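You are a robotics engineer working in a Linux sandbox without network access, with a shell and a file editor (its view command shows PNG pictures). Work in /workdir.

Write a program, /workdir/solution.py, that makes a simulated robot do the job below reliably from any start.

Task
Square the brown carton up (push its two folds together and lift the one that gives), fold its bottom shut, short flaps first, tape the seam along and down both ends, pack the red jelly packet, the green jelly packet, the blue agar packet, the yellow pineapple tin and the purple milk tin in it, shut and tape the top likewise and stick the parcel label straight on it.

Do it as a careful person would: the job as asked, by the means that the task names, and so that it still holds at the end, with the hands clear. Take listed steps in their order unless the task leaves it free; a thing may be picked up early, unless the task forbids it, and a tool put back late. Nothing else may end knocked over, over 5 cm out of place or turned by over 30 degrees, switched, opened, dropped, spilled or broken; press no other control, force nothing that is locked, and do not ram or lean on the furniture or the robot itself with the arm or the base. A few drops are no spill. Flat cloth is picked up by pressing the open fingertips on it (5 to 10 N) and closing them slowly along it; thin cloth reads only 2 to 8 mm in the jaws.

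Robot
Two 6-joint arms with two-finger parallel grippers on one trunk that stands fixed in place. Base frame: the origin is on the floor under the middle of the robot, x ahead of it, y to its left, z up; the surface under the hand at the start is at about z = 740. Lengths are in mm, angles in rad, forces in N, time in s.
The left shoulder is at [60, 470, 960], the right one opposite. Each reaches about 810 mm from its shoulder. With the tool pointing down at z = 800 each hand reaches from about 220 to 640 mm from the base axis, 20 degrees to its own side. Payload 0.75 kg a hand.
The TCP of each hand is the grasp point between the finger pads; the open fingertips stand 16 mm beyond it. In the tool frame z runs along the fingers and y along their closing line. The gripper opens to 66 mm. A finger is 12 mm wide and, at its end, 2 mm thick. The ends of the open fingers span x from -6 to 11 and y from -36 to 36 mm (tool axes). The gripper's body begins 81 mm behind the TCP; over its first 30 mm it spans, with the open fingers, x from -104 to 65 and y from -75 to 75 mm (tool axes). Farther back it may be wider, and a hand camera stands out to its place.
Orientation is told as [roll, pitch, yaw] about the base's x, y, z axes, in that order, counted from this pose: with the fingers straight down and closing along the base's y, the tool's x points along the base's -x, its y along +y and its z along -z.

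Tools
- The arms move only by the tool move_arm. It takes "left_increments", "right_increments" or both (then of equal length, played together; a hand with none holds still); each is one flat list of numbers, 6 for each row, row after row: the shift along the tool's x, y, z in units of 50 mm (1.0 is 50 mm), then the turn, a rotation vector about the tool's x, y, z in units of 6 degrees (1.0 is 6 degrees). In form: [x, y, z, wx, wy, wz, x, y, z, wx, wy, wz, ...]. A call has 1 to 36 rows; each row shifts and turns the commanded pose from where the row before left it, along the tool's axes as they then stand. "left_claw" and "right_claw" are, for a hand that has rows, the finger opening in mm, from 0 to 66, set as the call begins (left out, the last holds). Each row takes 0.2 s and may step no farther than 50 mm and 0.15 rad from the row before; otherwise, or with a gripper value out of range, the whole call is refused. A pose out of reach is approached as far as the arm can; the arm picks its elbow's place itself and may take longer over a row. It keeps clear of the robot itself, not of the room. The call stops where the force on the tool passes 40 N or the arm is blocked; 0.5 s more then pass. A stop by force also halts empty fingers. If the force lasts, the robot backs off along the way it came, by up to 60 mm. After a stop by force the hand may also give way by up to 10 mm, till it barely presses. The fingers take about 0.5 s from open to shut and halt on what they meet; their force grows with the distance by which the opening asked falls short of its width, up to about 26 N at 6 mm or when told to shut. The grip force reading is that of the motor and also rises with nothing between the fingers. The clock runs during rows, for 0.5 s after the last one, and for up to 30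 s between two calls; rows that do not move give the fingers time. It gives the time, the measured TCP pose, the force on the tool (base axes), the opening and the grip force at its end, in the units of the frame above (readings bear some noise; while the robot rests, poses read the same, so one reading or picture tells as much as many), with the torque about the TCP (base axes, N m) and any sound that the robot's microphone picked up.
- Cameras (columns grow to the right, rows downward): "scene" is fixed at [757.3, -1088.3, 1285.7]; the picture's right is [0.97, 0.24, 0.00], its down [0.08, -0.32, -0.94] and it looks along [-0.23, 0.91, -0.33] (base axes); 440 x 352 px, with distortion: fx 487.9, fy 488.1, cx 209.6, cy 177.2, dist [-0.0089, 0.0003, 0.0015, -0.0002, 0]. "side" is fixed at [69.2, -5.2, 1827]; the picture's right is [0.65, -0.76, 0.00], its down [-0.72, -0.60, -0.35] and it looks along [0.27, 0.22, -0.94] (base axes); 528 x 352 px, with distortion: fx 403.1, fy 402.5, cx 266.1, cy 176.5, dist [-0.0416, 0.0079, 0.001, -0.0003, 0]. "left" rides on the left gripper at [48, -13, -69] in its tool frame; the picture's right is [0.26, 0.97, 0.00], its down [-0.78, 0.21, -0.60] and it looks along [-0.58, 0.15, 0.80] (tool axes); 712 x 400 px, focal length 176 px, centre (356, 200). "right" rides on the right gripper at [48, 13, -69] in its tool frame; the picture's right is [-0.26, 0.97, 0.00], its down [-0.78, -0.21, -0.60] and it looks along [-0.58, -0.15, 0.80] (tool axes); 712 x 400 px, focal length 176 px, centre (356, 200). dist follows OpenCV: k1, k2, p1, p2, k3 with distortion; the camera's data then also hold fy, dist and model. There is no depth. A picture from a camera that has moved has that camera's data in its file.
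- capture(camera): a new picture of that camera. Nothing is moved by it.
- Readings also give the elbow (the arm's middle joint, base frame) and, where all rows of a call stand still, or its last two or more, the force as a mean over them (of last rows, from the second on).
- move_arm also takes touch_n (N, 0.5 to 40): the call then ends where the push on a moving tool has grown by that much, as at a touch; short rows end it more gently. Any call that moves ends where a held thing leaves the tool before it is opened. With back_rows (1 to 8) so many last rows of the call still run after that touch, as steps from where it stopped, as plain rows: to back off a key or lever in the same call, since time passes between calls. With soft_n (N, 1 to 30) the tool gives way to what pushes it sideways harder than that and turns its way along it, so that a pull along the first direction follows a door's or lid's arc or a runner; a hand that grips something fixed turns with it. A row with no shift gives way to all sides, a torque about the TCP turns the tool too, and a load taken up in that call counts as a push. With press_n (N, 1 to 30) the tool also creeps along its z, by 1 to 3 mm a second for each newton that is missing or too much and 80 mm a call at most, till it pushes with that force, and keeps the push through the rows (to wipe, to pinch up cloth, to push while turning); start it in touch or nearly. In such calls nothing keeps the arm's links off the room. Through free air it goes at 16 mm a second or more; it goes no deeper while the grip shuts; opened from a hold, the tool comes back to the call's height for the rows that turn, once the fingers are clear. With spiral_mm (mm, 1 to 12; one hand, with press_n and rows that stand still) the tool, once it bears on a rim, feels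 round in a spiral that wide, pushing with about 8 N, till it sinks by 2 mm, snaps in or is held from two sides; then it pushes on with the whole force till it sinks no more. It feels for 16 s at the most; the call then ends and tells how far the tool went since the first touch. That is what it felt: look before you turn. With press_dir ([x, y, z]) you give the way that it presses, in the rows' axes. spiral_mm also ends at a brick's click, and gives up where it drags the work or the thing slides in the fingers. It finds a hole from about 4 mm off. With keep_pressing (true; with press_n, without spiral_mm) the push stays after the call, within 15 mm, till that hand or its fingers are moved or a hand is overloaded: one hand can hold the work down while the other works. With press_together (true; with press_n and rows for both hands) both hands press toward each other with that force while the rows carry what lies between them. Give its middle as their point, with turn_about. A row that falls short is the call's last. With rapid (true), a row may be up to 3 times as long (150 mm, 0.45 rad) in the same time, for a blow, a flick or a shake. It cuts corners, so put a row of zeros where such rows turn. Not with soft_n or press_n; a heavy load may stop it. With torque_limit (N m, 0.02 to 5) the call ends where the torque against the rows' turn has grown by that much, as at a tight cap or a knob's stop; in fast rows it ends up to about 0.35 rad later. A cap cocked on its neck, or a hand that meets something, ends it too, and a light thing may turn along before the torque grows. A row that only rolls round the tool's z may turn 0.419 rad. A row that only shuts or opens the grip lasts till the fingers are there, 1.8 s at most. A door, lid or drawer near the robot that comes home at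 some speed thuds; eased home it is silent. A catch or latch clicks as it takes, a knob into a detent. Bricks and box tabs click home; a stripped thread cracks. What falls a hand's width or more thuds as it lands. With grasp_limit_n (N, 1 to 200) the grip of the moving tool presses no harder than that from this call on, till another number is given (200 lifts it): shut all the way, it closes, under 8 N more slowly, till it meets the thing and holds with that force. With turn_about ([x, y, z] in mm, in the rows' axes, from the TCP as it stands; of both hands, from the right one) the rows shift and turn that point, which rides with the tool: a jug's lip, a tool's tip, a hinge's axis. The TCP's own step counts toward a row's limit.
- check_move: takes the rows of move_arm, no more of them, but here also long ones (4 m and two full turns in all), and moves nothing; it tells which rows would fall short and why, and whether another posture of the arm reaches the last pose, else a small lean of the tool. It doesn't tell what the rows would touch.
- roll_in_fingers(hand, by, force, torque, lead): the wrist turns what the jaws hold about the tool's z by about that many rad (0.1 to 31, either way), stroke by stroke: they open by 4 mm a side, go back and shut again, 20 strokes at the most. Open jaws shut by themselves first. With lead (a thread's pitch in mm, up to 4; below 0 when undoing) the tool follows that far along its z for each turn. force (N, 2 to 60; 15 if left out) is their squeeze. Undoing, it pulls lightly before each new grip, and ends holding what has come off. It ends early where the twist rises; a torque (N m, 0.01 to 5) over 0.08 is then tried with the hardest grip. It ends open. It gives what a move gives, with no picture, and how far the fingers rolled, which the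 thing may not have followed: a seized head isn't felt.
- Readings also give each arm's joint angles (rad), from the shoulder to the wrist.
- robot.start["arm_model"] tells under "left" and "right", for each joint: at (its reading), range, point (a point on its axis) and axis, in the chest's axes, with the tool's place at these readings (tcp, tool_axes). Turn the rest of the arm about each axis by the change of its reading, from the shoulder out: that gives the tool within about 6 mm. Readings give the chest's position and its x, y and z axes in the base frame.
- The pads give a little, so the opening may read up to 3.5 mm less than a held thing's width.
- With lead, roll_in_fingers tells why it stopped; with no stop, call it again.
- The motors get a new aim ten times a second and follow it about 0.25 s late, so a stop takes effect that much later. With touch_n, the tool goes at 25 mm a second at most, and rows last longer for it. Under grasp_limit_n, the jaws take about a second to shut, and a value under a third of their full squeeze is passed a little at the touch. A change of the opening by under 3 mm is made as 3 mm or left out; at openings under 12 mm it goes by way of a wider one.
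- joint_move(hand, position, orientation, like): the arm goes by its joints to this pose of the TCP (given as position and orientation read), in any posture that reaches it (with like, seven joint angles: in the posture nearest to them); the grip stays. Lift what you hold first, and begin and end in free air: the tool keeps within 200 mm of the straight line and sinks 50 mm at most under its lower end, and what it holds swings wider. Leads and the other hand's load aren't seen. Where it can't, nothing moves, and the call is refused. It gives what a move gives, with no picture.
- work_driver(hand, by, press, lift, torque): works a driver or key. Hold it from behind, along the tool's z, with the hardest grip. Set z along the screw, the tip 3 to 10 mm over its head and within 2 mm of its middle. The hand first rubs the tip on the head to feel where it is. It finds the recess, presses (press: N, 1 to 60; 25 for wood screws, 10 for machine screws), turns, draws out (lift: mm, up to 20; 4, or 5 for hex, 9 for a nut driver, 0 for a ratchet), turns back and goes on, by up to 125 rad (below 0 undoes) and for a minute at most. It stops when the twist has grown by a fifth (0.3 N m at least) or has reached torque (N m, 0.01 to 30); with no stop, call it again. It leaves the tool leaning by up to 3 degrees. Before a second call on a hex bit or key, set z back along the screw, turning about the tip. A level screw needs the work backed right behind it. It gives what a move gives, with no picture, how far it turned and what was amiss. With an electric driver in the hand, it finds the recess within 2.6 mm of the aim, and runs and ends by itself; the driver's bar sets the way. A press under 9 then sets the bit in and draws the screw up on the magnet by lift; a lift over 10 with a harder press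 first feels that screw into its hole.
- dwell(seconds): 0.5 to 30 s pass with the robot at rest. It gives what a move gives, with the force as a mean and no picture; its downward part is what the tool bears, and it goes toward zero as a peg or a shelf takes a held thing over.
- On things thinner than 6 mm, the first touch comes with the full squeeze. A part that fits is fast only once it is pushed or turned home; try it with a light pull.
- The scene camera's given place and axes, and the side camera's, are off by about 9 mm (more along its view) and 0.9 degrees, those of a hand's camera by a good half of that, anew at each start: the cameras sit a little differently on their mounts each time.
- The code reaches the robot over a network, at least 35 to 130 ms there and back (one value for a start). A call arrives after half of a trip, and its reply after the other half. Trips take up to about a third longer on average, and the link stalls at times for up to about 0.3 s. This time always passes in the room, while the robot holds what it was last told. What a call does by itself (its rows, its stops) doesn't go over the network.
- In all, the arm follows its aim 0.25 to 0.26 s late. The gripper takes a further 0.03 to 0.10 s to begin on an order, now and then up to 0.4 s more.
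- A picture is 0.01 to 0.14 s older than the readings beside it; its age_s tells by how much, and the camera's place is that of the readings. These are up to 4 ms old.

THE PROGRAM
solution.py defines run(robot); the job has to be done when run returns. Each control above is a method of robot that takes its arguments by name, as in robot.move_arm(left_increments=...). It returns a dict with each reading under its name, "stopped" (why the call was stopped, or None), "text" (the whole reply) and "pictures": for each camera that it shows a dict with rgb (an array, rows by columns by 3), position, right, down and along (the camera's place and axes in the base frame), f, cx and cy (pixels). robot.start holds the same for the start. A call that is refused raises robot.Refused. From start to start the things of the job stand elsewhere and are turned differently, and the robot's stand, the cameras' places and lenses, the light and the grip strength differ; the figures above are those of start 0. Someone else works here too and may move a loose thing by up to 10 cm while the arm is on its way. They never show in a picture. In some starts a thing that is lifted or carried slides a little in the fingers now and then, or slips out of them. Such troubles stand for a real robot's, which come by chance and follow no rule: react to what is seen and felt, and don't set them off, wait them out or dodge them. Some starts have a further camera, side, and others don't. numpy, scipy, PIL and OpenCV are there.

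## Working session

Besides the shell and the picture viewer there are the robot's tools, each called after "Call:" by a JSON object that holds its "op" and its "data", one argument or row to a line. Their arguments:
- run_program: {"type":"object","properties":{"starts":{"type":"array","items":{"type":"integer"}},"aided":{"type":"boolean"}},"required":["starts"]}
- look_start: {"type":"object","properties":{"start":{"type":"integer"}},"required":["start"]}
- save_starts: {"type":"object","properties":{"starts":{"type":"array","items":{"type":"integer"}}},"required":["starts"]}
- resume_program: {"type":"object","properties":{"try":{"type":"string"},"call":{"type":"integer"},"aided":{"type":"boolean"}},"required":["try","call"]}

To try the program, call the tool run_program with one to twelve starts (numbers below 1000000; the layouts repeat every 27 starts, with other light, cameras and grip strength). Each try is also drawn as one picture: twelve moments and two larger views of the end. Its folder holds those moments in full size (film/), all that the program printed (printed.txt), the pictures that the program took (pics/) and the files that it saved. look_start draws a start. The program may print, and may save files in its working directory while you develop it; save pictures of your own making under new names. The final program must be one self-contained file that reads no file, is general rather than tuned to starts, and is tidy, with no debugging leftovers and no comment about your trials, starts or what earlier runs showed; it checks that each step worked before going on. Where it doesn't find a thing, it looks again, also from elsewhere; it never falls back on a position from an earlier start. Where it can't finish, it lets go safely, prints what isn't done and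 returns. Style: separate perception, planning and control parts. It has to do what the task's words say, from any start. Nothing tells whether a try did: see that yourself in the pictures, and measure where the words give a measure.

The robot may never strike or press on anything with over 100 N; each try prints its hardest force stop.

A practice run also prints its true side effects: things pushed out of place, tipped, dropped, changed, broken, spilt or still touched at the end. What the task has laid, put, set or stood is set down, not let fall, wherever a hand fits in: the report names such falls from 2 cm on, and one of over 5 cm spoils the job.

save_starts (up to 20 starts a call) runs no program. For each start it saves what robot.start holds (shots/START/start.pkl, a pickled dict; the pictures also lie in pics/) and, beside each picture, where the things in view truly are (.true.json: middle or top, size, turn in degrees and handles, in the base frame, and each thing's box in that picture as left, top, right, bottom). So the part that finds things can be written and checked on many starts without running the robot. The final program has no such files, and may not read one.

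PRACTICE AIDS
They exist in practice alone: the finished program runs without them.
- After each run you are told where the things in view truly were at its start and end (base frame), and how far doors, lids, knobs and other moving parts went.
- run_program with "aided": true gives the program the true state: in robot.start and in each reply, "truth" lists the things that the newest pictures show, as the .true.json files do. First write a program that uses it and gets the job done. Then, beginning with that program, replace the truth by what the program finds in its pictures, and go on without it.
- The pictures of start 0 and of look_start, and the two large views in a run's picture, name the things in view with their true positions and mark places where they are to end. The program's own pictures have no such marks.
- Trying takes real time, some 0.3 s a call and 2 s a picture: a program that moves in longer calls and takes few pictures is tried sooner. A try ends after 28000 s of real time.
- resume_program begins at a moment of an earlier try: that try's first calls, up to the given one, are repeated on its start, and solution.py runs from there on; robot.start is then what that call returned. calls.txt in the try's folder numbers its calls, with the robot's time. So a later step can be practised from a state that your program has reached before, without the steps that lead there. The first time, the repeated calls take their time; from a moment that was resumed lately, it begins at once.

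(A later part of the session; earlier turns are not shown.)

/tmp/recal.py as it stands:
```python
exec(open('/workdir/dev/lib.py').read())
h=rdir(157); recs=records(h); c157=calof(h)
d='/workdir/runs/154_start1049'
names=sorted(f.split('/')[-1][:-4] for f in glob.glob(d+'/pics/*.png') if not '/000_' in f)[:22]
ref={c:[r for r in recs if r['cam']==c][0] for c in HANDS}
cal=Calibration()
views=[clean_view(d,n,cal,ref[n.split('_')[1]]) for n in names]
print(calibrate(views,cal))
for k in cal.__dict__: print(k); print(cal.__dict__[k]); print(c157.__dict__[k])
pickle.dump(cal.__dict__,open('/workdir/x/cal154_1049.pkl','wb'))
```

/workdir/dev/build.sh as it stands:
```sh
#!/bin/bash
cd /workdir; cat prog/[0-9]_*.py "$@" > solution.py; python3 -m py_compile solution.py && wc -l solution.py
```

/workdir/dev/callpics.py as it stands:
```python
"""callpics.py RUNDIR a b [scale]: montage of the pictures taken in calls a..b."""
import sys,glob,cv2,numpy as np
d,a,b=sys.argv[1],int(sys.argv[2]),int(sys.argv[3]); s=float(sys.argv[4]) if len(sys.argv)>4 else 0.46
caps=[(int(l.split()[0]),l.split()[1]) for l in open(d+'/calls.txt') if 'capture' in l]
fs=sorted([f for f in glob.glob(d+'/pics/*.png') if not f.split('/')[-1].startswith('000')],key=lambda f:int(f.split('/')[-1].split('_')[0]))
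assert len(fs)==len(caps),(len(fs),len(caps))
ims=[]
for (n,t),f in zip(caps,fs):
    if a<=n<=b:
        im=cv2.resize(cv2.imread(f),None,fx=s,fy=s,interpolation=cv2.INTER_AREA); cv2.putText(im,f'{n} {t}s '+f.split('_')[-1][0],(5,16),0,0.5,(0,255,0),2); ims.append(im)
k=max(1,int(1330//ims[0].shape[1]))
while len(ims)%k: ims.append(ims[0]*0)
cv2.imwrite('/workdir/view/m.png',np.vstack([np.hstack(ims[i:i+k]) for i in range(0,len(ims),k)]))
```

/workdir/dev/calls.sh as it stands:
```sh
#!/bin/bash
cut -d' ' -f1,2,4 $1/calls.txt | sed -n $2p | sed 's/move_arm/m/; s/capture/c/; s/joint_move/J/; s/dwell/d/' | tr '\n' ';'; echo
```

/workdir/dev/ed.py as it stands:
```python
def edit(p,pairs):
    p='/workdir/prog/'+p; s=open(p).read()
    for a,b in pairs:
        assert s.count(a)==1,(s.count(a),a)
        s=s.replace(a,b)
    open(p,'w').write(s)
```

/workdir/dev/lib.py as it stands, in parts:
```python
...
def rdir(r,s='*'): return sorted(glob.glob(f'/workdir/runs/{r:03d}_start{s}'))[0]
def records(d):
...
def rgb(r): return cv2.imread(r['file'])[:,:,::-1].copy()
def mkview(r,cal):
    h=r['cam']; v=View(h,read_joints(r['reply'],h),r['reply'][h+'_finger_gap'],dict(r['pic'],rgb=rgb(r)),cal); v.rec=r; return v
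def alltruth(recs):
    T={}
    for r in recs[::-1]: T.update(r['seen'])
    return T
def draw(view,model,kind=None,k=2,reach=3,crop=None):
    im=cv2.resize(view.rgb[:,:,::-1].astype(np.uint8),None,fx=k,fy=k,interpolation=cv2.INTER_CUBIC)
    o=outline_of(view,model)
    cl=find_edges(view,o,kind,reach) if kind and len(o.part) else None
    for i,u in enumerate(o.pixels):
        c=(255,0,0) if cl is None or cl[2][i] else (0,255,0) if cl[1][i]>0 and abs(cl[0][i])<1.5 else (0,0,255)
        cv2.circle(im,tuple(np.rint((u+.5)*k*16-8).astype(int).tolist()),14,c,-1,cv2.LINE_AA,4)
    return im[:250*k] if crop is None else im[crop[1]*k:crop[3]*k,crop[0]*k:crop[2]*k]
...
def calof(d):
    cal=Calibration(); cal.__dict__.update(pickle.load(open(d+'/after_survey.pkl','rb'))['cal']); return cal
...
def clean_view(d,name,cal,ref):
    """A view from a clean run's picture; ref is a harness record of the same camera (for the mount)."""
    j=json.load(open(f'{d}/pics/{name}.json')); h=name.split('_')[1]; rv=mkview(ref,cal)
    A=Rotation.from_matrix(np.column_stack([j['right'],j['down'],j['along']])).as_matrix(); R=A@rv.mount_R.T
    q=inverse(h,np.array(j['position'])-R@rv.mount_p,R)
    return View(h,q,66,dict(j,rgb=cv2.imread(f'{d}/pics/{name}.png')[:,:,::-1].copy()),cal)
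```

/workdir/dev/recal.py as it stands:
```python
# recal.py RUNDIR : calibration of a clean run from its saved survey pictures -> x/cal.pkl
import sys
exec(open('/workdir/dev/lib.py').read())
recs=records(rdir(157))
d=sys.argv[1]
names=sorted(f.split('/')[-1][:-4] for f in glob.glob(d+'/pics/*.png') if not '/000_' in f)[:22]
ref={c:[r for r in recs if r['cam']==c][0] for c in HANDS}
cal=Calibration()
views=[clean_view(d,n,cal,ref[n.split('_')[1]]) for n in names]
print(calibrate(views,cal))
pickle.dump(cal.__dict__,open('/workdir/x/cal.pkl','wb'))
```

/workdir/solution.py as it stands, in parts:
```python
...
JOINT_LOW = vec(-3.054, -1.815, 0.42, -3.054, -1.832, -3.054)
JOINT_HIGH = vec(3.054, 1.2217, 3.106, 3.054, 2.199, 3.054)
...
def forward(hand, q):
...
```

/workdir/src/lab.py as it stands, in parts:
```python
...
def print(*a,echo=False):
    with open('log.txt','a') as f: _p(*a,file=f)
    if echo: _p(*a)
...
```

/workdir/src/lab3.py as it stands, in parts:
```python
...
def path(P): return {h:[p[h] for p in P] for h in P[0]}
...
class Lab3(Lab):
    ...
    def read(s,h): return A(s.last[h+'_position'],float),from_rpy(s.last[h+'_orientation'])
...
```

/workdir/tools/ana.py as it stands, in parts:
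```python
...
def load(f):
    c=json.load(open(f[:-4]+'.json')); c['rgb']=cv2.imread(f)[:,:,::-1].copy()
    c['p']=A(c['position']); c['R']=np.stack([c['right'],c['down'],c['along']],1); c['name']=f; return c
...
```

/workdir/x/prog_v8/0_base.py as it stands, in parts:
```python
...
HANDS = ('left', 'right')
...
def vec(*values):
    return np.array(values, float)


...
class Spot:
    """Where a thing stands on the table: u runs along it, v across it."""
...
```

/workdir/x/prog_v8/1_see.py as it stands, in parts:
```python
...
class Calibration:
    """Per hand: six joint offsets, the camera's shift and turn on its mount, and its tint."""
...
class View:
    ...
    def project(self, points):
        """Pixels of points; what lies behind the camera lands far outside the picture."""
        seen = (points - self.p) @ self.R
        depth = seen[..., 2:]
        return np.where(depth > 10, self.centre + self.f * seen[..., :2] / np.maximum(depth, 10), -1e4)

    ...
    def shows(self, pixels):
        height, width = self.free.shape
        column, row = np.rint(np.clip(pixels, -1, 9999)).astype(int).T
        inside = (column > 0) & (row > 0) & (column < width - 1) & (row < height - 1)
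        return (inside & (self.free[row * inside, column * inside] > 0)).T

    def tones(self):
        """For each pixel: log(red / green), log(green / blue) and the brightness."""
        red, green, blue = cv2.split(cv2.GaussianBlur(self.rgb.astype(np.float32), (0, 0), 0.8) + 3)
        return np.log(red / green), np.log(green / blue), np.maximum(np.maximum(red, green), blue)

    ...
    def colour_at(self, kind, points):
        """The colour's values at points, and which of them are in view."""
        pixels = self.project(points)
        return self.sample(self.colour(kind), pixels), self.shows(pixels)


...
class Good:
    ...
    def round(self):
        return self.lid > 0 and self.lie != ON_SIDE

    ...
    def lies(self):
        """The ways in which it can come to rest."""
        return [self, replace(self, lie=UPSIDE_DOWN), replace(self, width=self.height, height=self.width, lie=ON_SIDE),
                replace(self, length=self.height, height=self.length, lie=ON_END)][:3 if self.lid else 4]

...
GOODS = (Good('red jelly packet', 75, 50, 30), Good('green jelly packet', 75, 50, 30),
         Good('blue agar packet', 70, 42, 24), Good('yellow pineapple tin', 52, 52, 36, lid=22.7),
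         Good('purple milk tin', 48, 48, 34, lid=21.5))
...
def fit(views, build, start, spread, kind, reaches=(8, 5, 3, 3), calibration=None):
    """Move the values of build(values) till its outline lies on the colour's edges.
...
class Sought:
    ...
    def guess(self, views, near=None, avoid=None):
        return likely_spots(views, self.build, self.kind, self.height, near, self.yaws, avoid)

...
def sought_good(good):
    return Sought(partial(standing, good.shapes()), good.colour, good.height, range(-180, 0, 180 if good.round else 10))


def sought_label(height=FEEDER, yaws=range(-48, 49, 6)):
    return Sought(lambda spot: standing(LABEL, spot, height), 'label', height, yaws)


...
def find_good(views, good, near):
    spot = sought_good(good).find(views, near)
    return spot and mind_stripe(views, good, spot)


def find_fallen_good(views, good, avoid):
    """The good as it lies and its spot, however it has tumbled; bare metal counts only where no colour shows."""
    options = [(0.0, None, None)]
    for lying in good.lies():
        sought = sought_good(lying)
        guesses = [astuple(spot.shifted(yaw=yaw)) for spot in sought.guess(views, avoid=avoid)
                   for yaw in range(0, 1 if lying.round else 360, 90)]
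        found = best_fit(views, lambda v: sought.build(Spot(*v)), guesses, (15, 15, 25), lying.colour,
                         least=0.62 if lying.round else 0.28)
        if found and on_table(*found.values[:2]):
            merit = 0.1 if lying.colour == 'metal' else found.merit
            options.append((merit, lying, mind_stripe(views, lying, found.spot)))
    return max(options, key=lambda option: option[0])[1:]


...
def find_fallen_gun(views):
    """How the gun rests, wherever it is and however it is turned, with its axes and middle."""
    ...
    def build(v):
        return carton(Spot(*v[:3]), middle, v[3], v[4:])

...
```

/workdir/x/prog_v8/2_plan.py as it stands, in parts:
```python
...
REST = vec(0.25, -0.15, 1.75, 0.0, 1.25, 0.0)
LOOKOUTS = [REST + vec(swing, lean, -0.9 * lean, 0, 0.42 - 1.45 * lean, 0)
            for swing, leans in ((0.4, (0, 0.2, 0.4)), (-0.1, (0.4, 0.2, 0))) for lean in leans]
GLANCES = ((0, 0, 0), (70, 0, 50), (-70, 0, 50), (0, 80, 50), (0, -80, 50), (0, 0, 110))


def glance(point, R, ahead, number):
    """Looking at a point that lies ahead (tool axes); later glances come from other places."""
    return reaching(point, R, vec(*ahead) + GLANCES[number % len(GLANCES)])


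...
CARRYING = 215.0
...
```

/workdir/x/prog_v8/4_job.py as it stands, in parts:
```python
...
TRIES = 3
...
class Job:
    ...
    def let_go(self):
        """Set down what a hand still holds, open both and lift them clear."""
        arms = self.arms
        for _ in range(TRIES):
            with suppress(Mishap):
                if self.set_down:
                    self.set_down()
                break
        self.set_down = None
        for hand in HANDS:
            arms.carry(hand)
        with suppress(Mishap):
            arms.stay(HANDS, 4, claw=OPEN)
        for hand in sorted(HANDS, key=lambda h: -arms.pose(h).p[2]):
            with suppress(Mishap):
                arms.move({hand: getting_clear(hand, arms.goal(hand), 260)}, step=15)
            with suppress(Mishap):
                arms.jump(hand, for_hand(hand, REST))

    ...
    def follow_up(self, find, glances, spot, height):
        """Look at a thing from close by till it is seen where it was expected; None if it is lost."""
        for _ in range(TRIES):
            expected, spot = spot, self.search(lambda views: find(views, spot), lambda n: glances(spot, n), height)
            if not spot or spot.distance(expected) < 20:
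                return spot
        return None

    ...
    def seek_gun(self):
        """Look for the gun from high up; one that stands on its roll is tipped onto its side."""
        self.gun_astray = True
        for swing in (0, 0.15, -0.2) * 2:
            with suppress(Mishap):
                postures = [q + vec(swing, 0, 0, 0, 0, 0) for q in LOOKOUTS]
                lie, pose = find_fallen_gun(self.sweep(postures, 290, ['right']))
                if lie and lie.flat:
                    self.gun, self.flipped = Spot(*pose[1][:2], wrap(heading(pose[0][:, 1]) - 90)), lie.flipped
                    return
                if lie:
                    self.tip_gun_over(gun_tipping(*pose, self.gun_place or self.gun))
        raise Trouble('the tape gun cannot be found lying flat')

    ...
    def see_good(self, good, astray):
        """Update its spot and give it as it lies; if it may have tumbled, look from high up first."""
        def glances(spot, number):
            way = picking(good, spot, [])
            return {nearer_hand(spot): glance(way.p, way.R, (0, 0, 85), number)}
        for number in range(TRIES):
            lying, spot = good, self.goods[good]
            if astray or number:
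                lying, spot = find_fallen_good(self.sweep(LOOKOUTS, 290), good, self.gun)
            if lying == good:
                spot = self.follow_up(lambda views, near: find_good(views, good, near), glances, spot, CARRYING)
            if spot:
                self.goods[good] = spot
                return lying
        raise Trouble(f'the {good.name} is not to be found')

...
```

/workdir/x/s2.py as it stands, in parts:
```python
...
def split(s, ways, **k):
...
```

```bash
cd /workdir && python3 dev/recal.py runs/186_start1087 && cat > x/t1087.py <<'E'
exec(open('/workdir/dev/lib.py').read())
recs=records(rdir(157)); ref={c:[r for r in recs if r['cam']==c][0] for c in HANDS}
def callviews(d,cal,a,b):
    caps=[int(l.split()[0]) for l in open(d+'/calls.txt') if 'capture' in l]
    fs=sorted([f.split('/')[-1][:-4] for f in glob.glob(d+'/pics/*.png') if '/000_' not in f],key=lambda f:int(f.split('_')[0]))
    return [clean_view(d,f,cal,ref[f.split('_')[1]]) for n,f in zip(caps,fs) if a<=n<=b]
if __name__=='__main__':
    d='/workdir/runs/186_start1087'
    cal=Calibration(); cal.__dict__.update(pickle.load(open('/workdir/x/cal.pkl','rb')))
    views=callviews(d,cal,240,256); good=GOODS[3]
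    for lying in good.lies():
        s=sought_good(lying); g=s.guess(views,avoid=Spot(481,-614,0)); print(lying.lie,[np.round(astuple(x)) for x in g])
        for x in g:
            f=fit(views,lambda v:s.build(Spot(*v)),astuple(x),(15,15,25),lying.colour,(12,8,5,3,3)); print('   ',f.values,round(f.match,2),f.count,f.spread,round(f.merit,2))
    ims=[]
    for v in views:
        px=v.project(np.array([[316,329,776.]]))
        if v.shows(px)[0]:
            c,r=px[0].astype(int); a,b,l=[t[r,c] for t in v.tones()]; print(v.hand,px,a,b,l,v.colour_at('yellow',np.array([[316,329,776.]]))[0], v.rgb[r,c])
            crop=(max(c-40,0),max(r-40,0),max(c-40,0)+80,max(r-40,0)+80)
            ims.append(draw(v,sought_good(good).build(Spot(316,329,0)),'yellow',k=4,crop=crop))
    cv2.imwrite('/workdir/view/m.png',np.hstack(ims))
E
python3 x/t1087.py; sed -n 28,95p prog/1_see.py
```

```text
Spot(x=np.float64(441.87197147709054), y=np.float64(-11.942353184028223), yaw=np.float64(-95.76633715687895))
0 [array([ 316.,  328., -180.])]
    [ 315.51  327.91 -179.5 ] 0.51 61 [ 0.52  0.59 25.  ] 1.17
1 [array([ 668., -140., -180.]), array([ 456., -122., -180.]), array([ 456.,    0., -180.])]
    [ 675.27 -136.99 -179.88] 0.51 123 [ 0.66  0.6  25.  ] 1.34
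    [ 450.25 -124.62 -179.99] 0.18 32 [ 0.99  0.99 25.  ] 0.36
    [ 462.96    3.71 -180.03] 0.15 24 [ 0.63  0.76 25.  ] 0.29
2 [array([318., 332., -30.])]
    [314.53 335.26 -33.15] 0.25 37 [0.86 0.82 2.48] 0.51
left [[372.01 135.58]] 0.29401797 1.148478 203.49669 [1.] [200 149  46]
right [[645.19  59.29]] 0.23550287 0.42819586 204.78998 [0.] [201 158 102]
left [[297.12 104.17]] 0.15148419 0.5434005 241.97261 [0.23] [240 205 119]
class View:
    """One picture of a hand camera, with the joint readings that go with it."""

    def __init__(self, hand, q, gap, picture, calibration):
        self.hand, self.q, self.calibration = hand, q, calibration
        self.rgb = np.asarray(picture['rgb'], np.uint8)
        self.f, self.centre = picture['f'], vec(picture['cx'], picture['cy']) - 0.5
        read = forward(hand, q)
        axes = np.column_stack([picture['right'], picture['down'], picture['along']])
        self.mount_p = read.R.T @ (vec(*picture['position']) - read.p)
        self.mount_R = read.R.T @ Rotation.from_matrix(axes).as_matrix()
        self.free = np.ones(self.rgb.shape[:2], np.uint8)
        for outline in FINGERS_OPEN if gap > 63 else FINGERS_ANY:
            cv2.fillPoly(self.free, [np.array(outline, np.int32)], 0)
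        if hand == 'right':
            self.free = self.free[:, ::-1].copy()
        self.maps = {}
        self.place()

    def place(self):
        values = self.calibration.values[self.hand]
        self.tool = forward(self.hand, self.q + values[:6])
        self.p = self.tool.p + self.tool.R @ (self.mount_p + values[6:9])
        self.R = self.tool.R @ turn(values[9:]) @ self.mount_R

    def twist_by_calibration(self):
        return np.hstack([self.tool.jacobian(self.p), np.kron(np.eye(2), self.tool.R)])

    def project(self, points):
        """Pixels of points; what lies behind the camera lands far outside the picture."""
        seen = (points - self.p) @ self.R
        depth = seen[..., 2:]
        return np.where(depth > 10, self.centre + self.f * seen[..., :2] / np.maximum(depth, 10), -1e4)

    def rays(self, pixels):
        return np.c_[(pixels - self.centre) / self.f, np.ones(len(pixels))] @ self.R.T

    def shows(self, pixels):
        height, width = self.free.shape
        column, row = np.rint(np.clip(pixels, -1, 9999)).astype(int).T
        inside = (column > 0) & (row > 0) & (column < width - 1) & (row < height - 1)
        return (inside & (self.free[row * inside, column * inside] > 0)).T

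    def tones(self):
        """For each pixel: log(red / green), log(green / blue) and the brightness."""
        red, green, blue = cv2.split(cv2.GaussianBlur(self.rgb.astype(np.float32), (0, 0), 0.8) + 3)
        return np.log(red / green), np.log(green / blue), np.maximum(np.maximum(red, green), blue)

    def colour(self, kind):
        """For each pixel, from 0 to 1, how much it looks like this kind of surface."""
        if kind not in self.maps:
            a, b, bright = self.tones()
            tint, light = self.calibration.tint[self.hand].astype(np.float32), self.calibration.light[self.hand]
            value = COLOURS[kind](a - tint[0], b - tint[1], bright / light).astype(np.float32)
            if kind in PRINTED:
                value = cv2.morphologyEx(value, cv2.MORPH_CLOSE, np.ones((5, 5), np.uint8))
            self.maps = dict([*self.maps.items(), (kind, value)][-MAPS_KEPT:])
        return self.maps[kind]

    def sample(self, image, pixels):
        return map_coordinates(image, [pixels[..., 1], pixels[..., 0]], np.float32, order=1, mode='nearest')

    def colour_at(self, kind, points):
        """The colour's values at points, and which of them are in view."""
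        pixels = self.project(points)
        return self.sample(self.colour(kind), pixels), self.shows(pixels)
```

View /workdir/view/m.png

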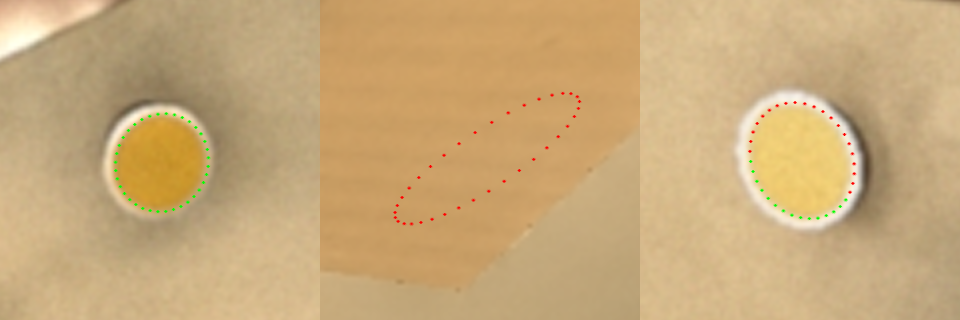

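```bash
cd /workdir && grep -ln "find_fallen_good" x/*.py dev/*.py tools/*.py 2>/dev/null; grep -n "LOOKOUTS" prog/*.py dev/*.py; for f in $(grep -ln "find_fallen_good" x/*.py | grep -v final_); do echo "== $f"; head -c 1500 $f; done
```

```text
x/e.py
x/final_v4.py
x/final_v5.py
x/final_v6.py
x/final_v7.py
x/final_v8.py
x/t5.py
x/tumble2.py
prog/2_plan.py:146:LOOKOUTS = [REST + vec(swing, lean, -0.9 * lean, 0, 0.42 - 1.45 * lean, 0)
prog/4_job.py:138:                postures = [q + vec(swing, 0, 0, 0, 0, 0) for q in LOOKOUTS]
prog/4_job.py:573:                lying, spot = find_fallen_good(self.sweep(LOOKOUTS, 290), good, self.gun)
prog/4_job.py:687:            self.label = next(iter(sought_label().guess(self.sweep(LOOKOUTS, 290))), self.label)
== x/e.py
def _again(self):
    arms = self.arms; v = variant()
    for good in (GOODS[4], GOODS[3], GOODS[2], GOODS[0]):
      try:
        lying = self.see_good(good, True); spot = self.goods[good]; hand = nearer_hand(spot)
        t = arms.robot.truth[good.name]; log('LIE', good.name, lying.lie, fmt(spot), t['centre'], t['yaw'], t['tilt'])
        if lying.lie == RIGHT_WAY_UP: continue
        mid = spot.at(height=lying.height / 2); opts = []
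        for az in (spot.yaw, spot.yaw + 180):
          for s in ((1, -1) if v % 2 else (-1, 1)):
            if good.lid:
                R0 = about(spot.U, -12 * s) @ aim(az, 0); T = about(spot.U, 50 * s); h1 = 34
                R0 = aim(az, 0)
            else:
                R0 = about(spot.V, -20 * s) @ aim(az, 0); T = about(spot.V, 55 * s); h1 = 42
            way = Way(spot.at(0, 0, lying.height - 4), R0)
            end = Way(spot.at(height=h1) + X * 25 + T @ (way.p - mid), T @ R0)
            ways = [drawn_back(way, 55), way, raised(way, 50), raised(end, 40), end, drawn_back(end, 45), raised(drawn_back(end, 45), 60)]
            if passable(hand, ways): opts.append(ways)
        if not opts: log('NOWAY'); continue
        ways = opts[0]
        arms.travel({hand: ways[0]}, 200, claw=66); arms.move({hand: ways[1]}, step=6); arms.stay([hand], 8, claw=0, grip=14)
        arms.move({hand: ways[2:5]}, step=12); arms.stay([hand], 4, claw=66); arms.move({hand: ways[5:]}, step=12); arms.rest(hand)
      except Trouble as e: log('EXC', repr(e== x/t5.py
exec(open('/workdir/dev/lib.py').read())
_bf=best_fit; LOG=[]
def best_fit(views,build,guesses,spread,kind,reaches=(12,8,5,3,3),least=0.6):
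    f=_bf(views,build,guesses,spread,kind,reaches,0.1); LOG.append('None' if f is None else f'{np.round(f.values).astype(int)} m{f.match:.2f} n{f.count}')
    return f if f and f.match>=least else None
def test(views,good,t,gun_):
    LOG.clear(); t0=time.time(); l,s=find_fallen_good(views,good,gun_)
    print(good.kind,t['centre'],t['yaw'],t['tilt'],'->',l and l.lie,s and np.round(astuple(s)).astype(int),'|',' | '.join(LOG),round(time.time()-t0,1))
if __name__=='__main__':
    cal=calof(rdir(138,1025)); gun_=Spot(472,-575,0)
    R=records(rdir(139)); T=alltruth(R[-30:])
    sweep=[mkview(r,cal) for r in R if r['tag']=='tumble'][-12:]
    for good in GOODS: test(sweep,good,T[good.name],gun_)
    R=records(rdir(138,1025)); T=alltruth(R[-30:])
    for a,b in ((211,229),(241,259)):
        sweep=[mkview(r,cal) for r in R if a<r['n']<b]
        for good in GOODS: test(sweep,good,T[good.name],gun_)
    R=records(rdir(143)); 
    def sweeps(R):
        i=0
        while i+12<=len(R):
            g=R[i:i+12]
            if all(r['cam']==('left','right')[k%2] for k,r in enumerate(g)) and g[-1]['n']-g[0]['n']==16 and all(r['reply'][r['cam']+'_position'][2]>1010 for r in g): yield g; i+=12
            else: i+=1
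    S=list(sweeps(R)); print(len(S))
    for g in S[3:5]+S[-2:-1]:
        T=alltruth(g[::-1]); print('sweep',g[0]['n'])
        for good == x/tumble2.py
def _again(self):
    arms = self.arms; v = variant()
    for good in (GOODS[4], GOODS[3], GOODS[2], GOODS[0]):
      try:
        lying = self.see_good(good, True); spot = self.goods[good]; hand = nearer_hand(spot)
        t = arms.robot.truth[good.name]; log('LIE', good.name, lying.lie, fmt(spot), t['centre'], t['yaw'], t['tilt'])
        if lying.lie == RIGHT_WAY_UP: continue
        mid = spot.at(height=lying.height / 2); opts = []
        for az in (spot.yaw, spot.yaw + 180):
          for s in ((1, -1) if v % 2 else (-1, 1)):
            if good.lid:
                R0 = about(spot.U, -12 * s) @ aim(az, 0); T = about(spot.U, 50 * s); h1 = 34
                R0 = aim(az, 0)
            else:
                R0 = about(spot.V, -20 * s) @ aim(az, 0); T = about(spot.V, 55 * s); h1 = 42
            way = Way(spot.at(0, 0, lying.height - 4), R0)
            end = Way(spot.at(height=h1) + X * 25 + T @ (way.p - mid), T @ R0)
            ways = [drawn_back(way, 55), way, raised(way, 50), raised(end, 40), end, drawn_back(end, 45), raised(drawn_back(end, 45), 60)]
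            if passable(hand, ways): opts.append(ways)
        if not opts: log('NOWAY'); continue
        ways = opts[0]
        arms.travel({hand: ways[0]}, 200, claw=66); arms.move({hand: ways[1]}, step=6); arms.stay([hand], 8, claw=0, grip=14)
        arms.move({hand: ways[2:5]}, step=12); arms.stay([hand], 4, claw=66); arms.move({hand: ways[5:]}, step=12); arms.rest(hand)
      except Trouble as e: log('EXC', repr(e
```

```bash
cd /workdir && python3 - <<'E'
import sys; sys.path.insert(0,'/workdir/dev')
from ed import edit
edit('1_see.py',[('''    """The good as it lies and its spot, however it has tumbled; bare metal counts only where no colour shows."""
    options = [(0.0, None, None)]
''','''    """The ways in which the good may have come to lie, each with its spot: the likeliest first, bare metal last."""
    options = []
'''),('''                         least=0.62 if lying.round else 0.28)
''','''                         least=0.62 if lying.colour == 'metal' else 0.28)
'''),('''    return max(options, key=lambda option: option[0])[1:]
''','''    return [option[1:] for option in sorted(options, key=lambda option: -option[0])]
''')])
s=open('/workdir/prog/2_plan.py').read()
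old=s[s.index('LOOKOUTS = ['):s.index('GLANCES = ')]
edit('2_plan.py',[(old,''),('''def glance(point, R, ahead, number):''','''def lookouts(number):
    """Postures for looking over the table from high up; later rounds are swung to other places."""
    return [REST + vec(swing + (0, 0.15, -0.2)[number % 3], lean, -0.9 * lean, 0, 0.42 - 1.45 * lean, 0)
            for swing, leans in ((0.4, (0, 0.2, 0.4)), (-0.1, (0.4, 0.2, 0))) for lean in leans]


def glance(point, R, ahead, number):''')])
edit('4_job.py',[('''        for swing in (0, 0.15, -0.2) * 2:
            with suppress(Mishap):
                postures = [q + vec(swing, 0, 0, 0, 0, 0) for q in LOOKOUTS]
                lie, pose = find_fallen_gun(self.sweep(postures, 290, ['right']))
''','''        for number in range(2 * TRIES):
            with suppress(Mishap):
                lie, pose = find_fallen_gun(self.sweep(lookouts(number), 290, ['right']))
'''),('''        for number in range(TRIES):
            lying, spot = good, self.goods[good]
            if astray or number:
                lying, spot = find_fallen_good(self.sweep(LOOKOUTS, 290), good, self.gun)
            if lying == good:
                spot = self.follow_up(lambda views, near: find_good(views, good, near), glances, spot, CARRYING)
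            if spot:
                self.goods[good] = spot
                return lying
        raise Trouble''','''
        def options():
            last_seen = [(good, self.goods[good])]
            yield from [] if astray else last_seen
            for number in range(TRIES):
                yield from find_fallen_good(self.sweep(lookouts(number), 290), good, self.gun)
            yield from last_seen
        for lying, spot in options():
            if lying == good:
                spot = self.follow_up(lambda views, near: find_good(views, good, near), glances, spot, CARRYING)
            if spot:
                self.goods[good] = spot
                return lying
        raise Trouble'''),('''        for _ in range(TRIES):
            found = self.follow_up(sought_label().find''','''        for number in range(TRIES):
            found = self.follow_up(sought_label().find'''),('self.sweep(LOOKOUTS, 290))), self.label)','self.sweep(lookouts(number), 290))), self.label)')])
E
cat > x/t5b.py <<'E'
exec(open('/workdir/x/t1087.py').read().split("if __name__")[0])
def test(views,good,t,gun_):
    o=find_fallen_good(views,good,gun_)
    print(good.kind,t['centre'],t['yaw'],t['tilt'],'->',[(l.lie,*np.round(astuple(s)).astype(int).tolist()) for l,s in o])
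cal=Calibration(); cal.__dict__.update(pickle.load(open('/workdir/x/cal.pkl','rb')))
test(callviews('/workdir/runs/186_start1087',cal,240,256),GOODS[3],dict(centre=(316,329),yaw=0,tilt=0),Spot(481,-614,0))
cal=calof(rdir(138,1025)); gun_=Spot(472,-575,0)
R=records(rdir(139)); T=alltruth(R[-30:])
sweep=[mkview(r,cal) for r in R if r['tag']=='tumble'][-12:]
for good in GOODS: test(sweep,good,T[good.name],gun_)
R=records(rdir(143))
def sweeps(R):
    i=0
    while i+12<=len(R):
        g=R[i:i+12]
        if all(r['cam']==('left','right')[k%2] for k,r in enumerate(g)) and g[-1]['n']-g[0]['n']==16 and all(r['reply'][r['cam']+'_position'][2]>1010 for r in g): yield g; i+=12
        else: i+=1
S=list(sweeps(R))
for g in S[3:5]+S[-2:-1]:
    T=alltruth(g[::-1]); print('sweep',g[0]['n'])
    for good in GOODS:
        if good.name in T: test([mkview(r,cal) for r in g],good,T[good.name],gun_)
E
python3 x/t5b.py; grep -n "RIGHT_WAY_UP, " prog/1_see.py | head -2
```

```text
314:RIGHT_WAY_UP, UPSIDE_DOWN, ON_SIDE, ON_END = range(4)
337:        return not self.lid and self.lie in (RIGHT_WAY_UP, ON_SIDE)Traceback (most recent call last):
  File "<stdin>", line 3, in <module>
  File "/workdir/dev/ed.py", line 4, in edit
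    assert s.count(a)==1,(s.count(a),a)
           ^^^^^^^^^^^^^
AssertionError: (2, '    return max(options, key=lambda option: option[0])[1:]\n')
Traceback (most recent call last):
  File "/workdir/x/t5b.py", line 6, in <module>
    test(callviews('/workdir/runs/186_start1087',cal,240,256),GOODS[3],dict(centre=(316,329),yaw=0,tilt=0),Spot(481,-614,0))
    ~~~~^^^^^^^^^^^^^^^^^^^^^^^^^^^^^^^^^^^^^^^^^^^^^^^^^^^^^^^^^^^^^^^^^^^^^^^^^^^^^^^^^^^^^^^^^^^^^^^^^^^^^^^^^^^^^^^^^^^^
  File "/workdir/x/t5b.py", line 4, in test
    print(good.kind,t['centre'],t['yaw'],t['tilt'],'->',[(l.lie,*np.round(astuple(s)).astype(int).tolist()) for l,s in o])
                                                                                                                ^^^
TypeError: cannot unpack non-iterable NoneType object
```

```bash
cd /workdir && cat dev/ed.py && diff -r prog x/prog_v8; python3 - <<'E'
import sys; sys.path.insert(0,'/workdir/dev')
from ed import edit
edit('1_see.py',[('''    """The good as it lies and its spot, however it has tumbled; bare metal counts only where no colour shows."""
    options = [(0.0, None, None)]
''','''    """The ways in which the good may have come to lie, each with its spot: the likeliest first, bare metal last."""
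    options = []
'''),('''                         least=0.62 if lying.round else 0.28)
''','''                         least=0.62 if lying.colour == 'metal' else 0.28)
'''),('''found.spot)))
    return max(options, key=lambda option: option[0])[1:]
''','''found.spot)))
    return [option[1:] for option in sorted(options, key=lambda option: -option[0])]
''')])
s=open('/workdir/prog/2_plan.py').read()
old=s[s.index('LOOKOUTS = ['):s.index('GLANCES = ')]
edit('2_plan.py',[(old,''),('''def glance(point, R, ahead, number):''','''def lookouts(number):
    """Postures for looking over the table from high up; later rounds are swung to other places."""
    return [REST + vec(swing + (0, 0.15, -0.2)[number % 3], lean, -0.9 * lean, 0, 0.42 - 1.45 * lean, 0)
            for swing, leans in ((0.4, (0, 0.2, 0.4)), (-0.1, (0.4, 0.2, 0))) for lean in leans]


def glance(point, R, ahead, number):''')])
edit('4_job.py',[('''        for swing in (0, 0.15, -0.2) * 2:
            with suppress(Mishap):
                postures = [q + vec(swing, 0, 0, 0, 0, 0) for q in LOOKOUTS]
                lie, pose = find_fallen_gun(self.sweep(postures, 290, ['right']))
''','''        for number in range(2 * TRIES):
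            with suppress(Mishap):
                lie, pose = find_fallen_gun(self.sweep(lookouts(number), 290, ['right']))
'''),('''        for number in range(TRIES):
            lying, spot = good, self.goods[good]
            if astray or number:
                lying, spot = find_fallen_good(self.sweep(LOOKOUTS, 290), good, self.gun)
            if lying == good:
                spot = self.follow_up(lambda views, near: find_good(views, good, near), glances, spot, CARRYING)
            if spot:
                self.goods[good] = spot
                return lying
        raise Trouble''','''
        def options():
            last_seen = [(good, self.goods[good])]
            yield from [] if astray else last_seen
            for number in range(TRIES):
                yield from find_fallen_good(self.sweep(lookouts(number), 290), good, self.gun)
            yield from last_seen
        for lying, spot in options():
            if lying == good:
                spot = self.follow_up(lambda views, near: find_good(views, good, near), glances, spot, CARRYING)
            if spot:
                self.goods[good] = spot
                return lying
        raise Trouble'''),('''        for _ in range(TRIES):
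            found = self.follow_up(sought_label().find''','''        for number in range(TRIES):
            found = self.follow_up(sought_label().find'''),('self.sweep(LOOKOUTS, 290))), self.label)','self.sweep(lookouts(number), 290))), self.label)')])
E
python3 x/t5b.py
```

```text
def edit(p,pairs):
    p='/workdir/prog/'+p; s=open(p).read()
    for a,b in pairs:
        assert s.count(a)==1,(s.count(a),a)
        s=s.replace(a,b)
    open(p,'w').write(s)
yellow (316, 329) 0 0 -> [(0, 316, 328, -179)]
red [316.0, 258.0, 777.0] -102.0 90 -> [(3, 323, 256, -103)]
green [431.0, 231.0, 755.0] -84.0 0 -> [(0, 438, 230, -83), (1, 438, 229, -83), (2, 444, 230, -86), (3, 444, 243, -178)]
blue [403.0, 381.0, 775.0] 56.0 90 -> [(3, 409, 379, -124)]
yellow [263.0, 392.0, 766.0] -166.0 90 -> [(2, 270, 388, -167)]
purple [369.0, -434.0, 764.0] -170.0 90 -> [(2, 377, -424, -175), (0, 376, -419, -180)]
sweep 326
red [317.0, 257.0, 777.0] 38.0 90 -> [(3, 324, 256, -104), (0, 615, -575, -174)]
green [431.0, 231.0, 755.0] -84.0 0 -> [(0, 438, 230, -83), (1, 438, 229, -83), (2, 444, 230, -86)]
blue [433.0, 390.0, 752.0] -124.0 0 -> [(0, 439, 390, -124), (3, 436, 377, -29), (1, 440, 390, -124), (2, 445, 387, -123)]
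yellow [293.0, 390.0, 766.0] -170.0 90 -> [(2, 300, 385, -173), (1, 409, -366, -179)]
purple [401.0, -366.0, 757.0] 116.0 180 -> [(1, 410, -366, -1)]
sweep 351
red [341.0, 268.0, 755.0] -106.0 0 -> [(0, 348, 267, -106), (2, 355, 265, -104), (1, 348, 267, -106)]
green [431.0, 231.0, 755.0] -84.0 0 -> [(0, 438, 230, -83), (1, 438, 229, -83), (2, 444, 230, -86), (3, 443, 242, -176)]
blue [433.0, 390.0, 752.0] -124.0 0 -> [(0, 440, 389, -124), (3, 437, 376, -29), (1, 440, 389, -124), (2, 445, 386, -123)]
yellow [293.0, 390.0, 766.0] -170.0 90 -> [(2, 298, 395, -171), (1, 409, -366, -179)]
purple [401.0, -366.0, 757.0] 116.0 180 -> [(1, 411, -366, -1)]
sweep 528
red [466.0, -3.0, 762.0] -55.0 0 -> [(0, 615, -575, -174), (2, 471, 9, -53)]
green [405.0, -48.0, 762.0] -52.0 0 -> [(2, 409, -39, -50)]
blue [334.0, 54.0, 759.0] -50.0 0 -> []
yellow [382.0, 106.0, 773.0] -51.0 90 -> [(2, 387, 118, -151), (1, 409, -366, -179)]
purple [401.0, -366.0, 757.0] 116.0 180 -> [(1, 411, -366, -1)]
```

```bash
cd /workdir && dev/calls.sh runs/180_start1082 72,110; python3 dev/callpics.py runs/180_start1082 74 110; python3 - <<'E'
import cv2; im=cv2.imread('/workdir/view/m.png'); print(im.shape)
E
```

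```text
72 130.5 m;73 138.1 m;74 143.9 m;75 146.9 m;76 146.9 c;77 147.0 c;78 152.7 m;79 154.8 m;80 156.0 m;81 159.3 m;82 161.0 m;83 164.6 m;84 166.8 J;85 170.3 m;86 172.6 J;87 175.4 m;88 175.4 c;89 175.4 c;90 178.4 m;91 178.4 c;92 178.5 c;93 181.5 m;94 181.6 c;95 181.6 c;96 184.7 m;97 184.7 c;98 184.8 c;99 188.2 m;100 188.3 c;101 188.3 c;102 191.3 m;103 191.4 c;104 191.4 c;105 195.0 m;106 195.0 c;107 195.1 c;108 200.8 m;109 203.0 m;110 204.2 m;
(736, 1312, 3)
```

View /workdir/view/m.png

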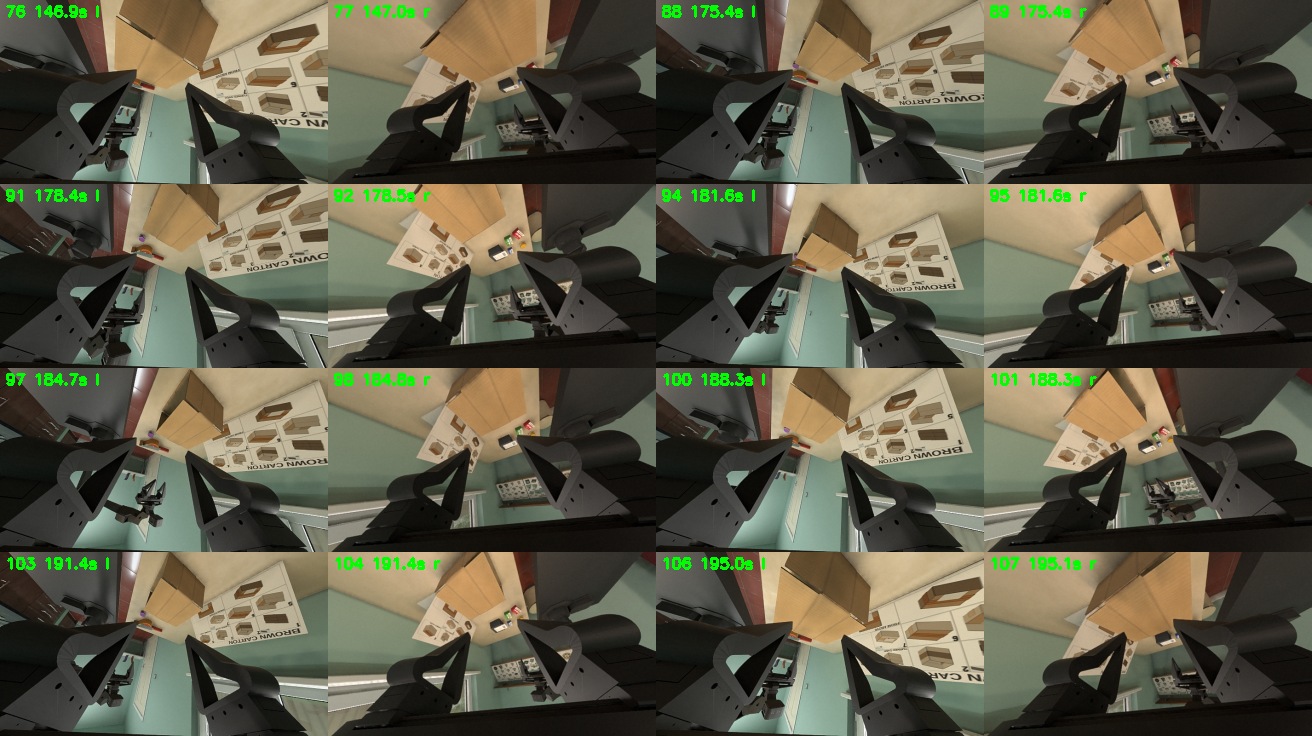

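```bash
cd /workdir && dev/build.sh && awk 'length>120' prog/*.py | wc -l && python3 - <<'E'
exec(open('/workdir/solution.py').read())
for n in range(3):
    for q in lookouts(n):
        assert np.all(q>JOINT_LOW+0.05) and np.all(q<JOINT_HIGH-0.05)
    print(n,[np.round(forward('right',q).p).astype(int).tolist() for q in lookouts(n)])
E
cp solution.py x/final_v9.py; rm -rf x/prog_v9; cp -r prog x/prog_v9
```

```text
2641 solution.py
0
0 [[290, -295, 1059], [380, -227, 1044], [467, -161, 1032], [565, -394, 1032], [458, -410, 1044], [345, -427, 1059]]
1 [[261, -263, 1059], [340, -181, 1044], [416, -103, 1032], [548, -319, 1032], [444, -351, 1044], [335, -385, 1059]]
2 [[320, -345, 1059], [422, -295, 1044], [520, -248, 1032], [571, -496, 1032], [462, -490, 1044], [348, -484, 1059]]
```

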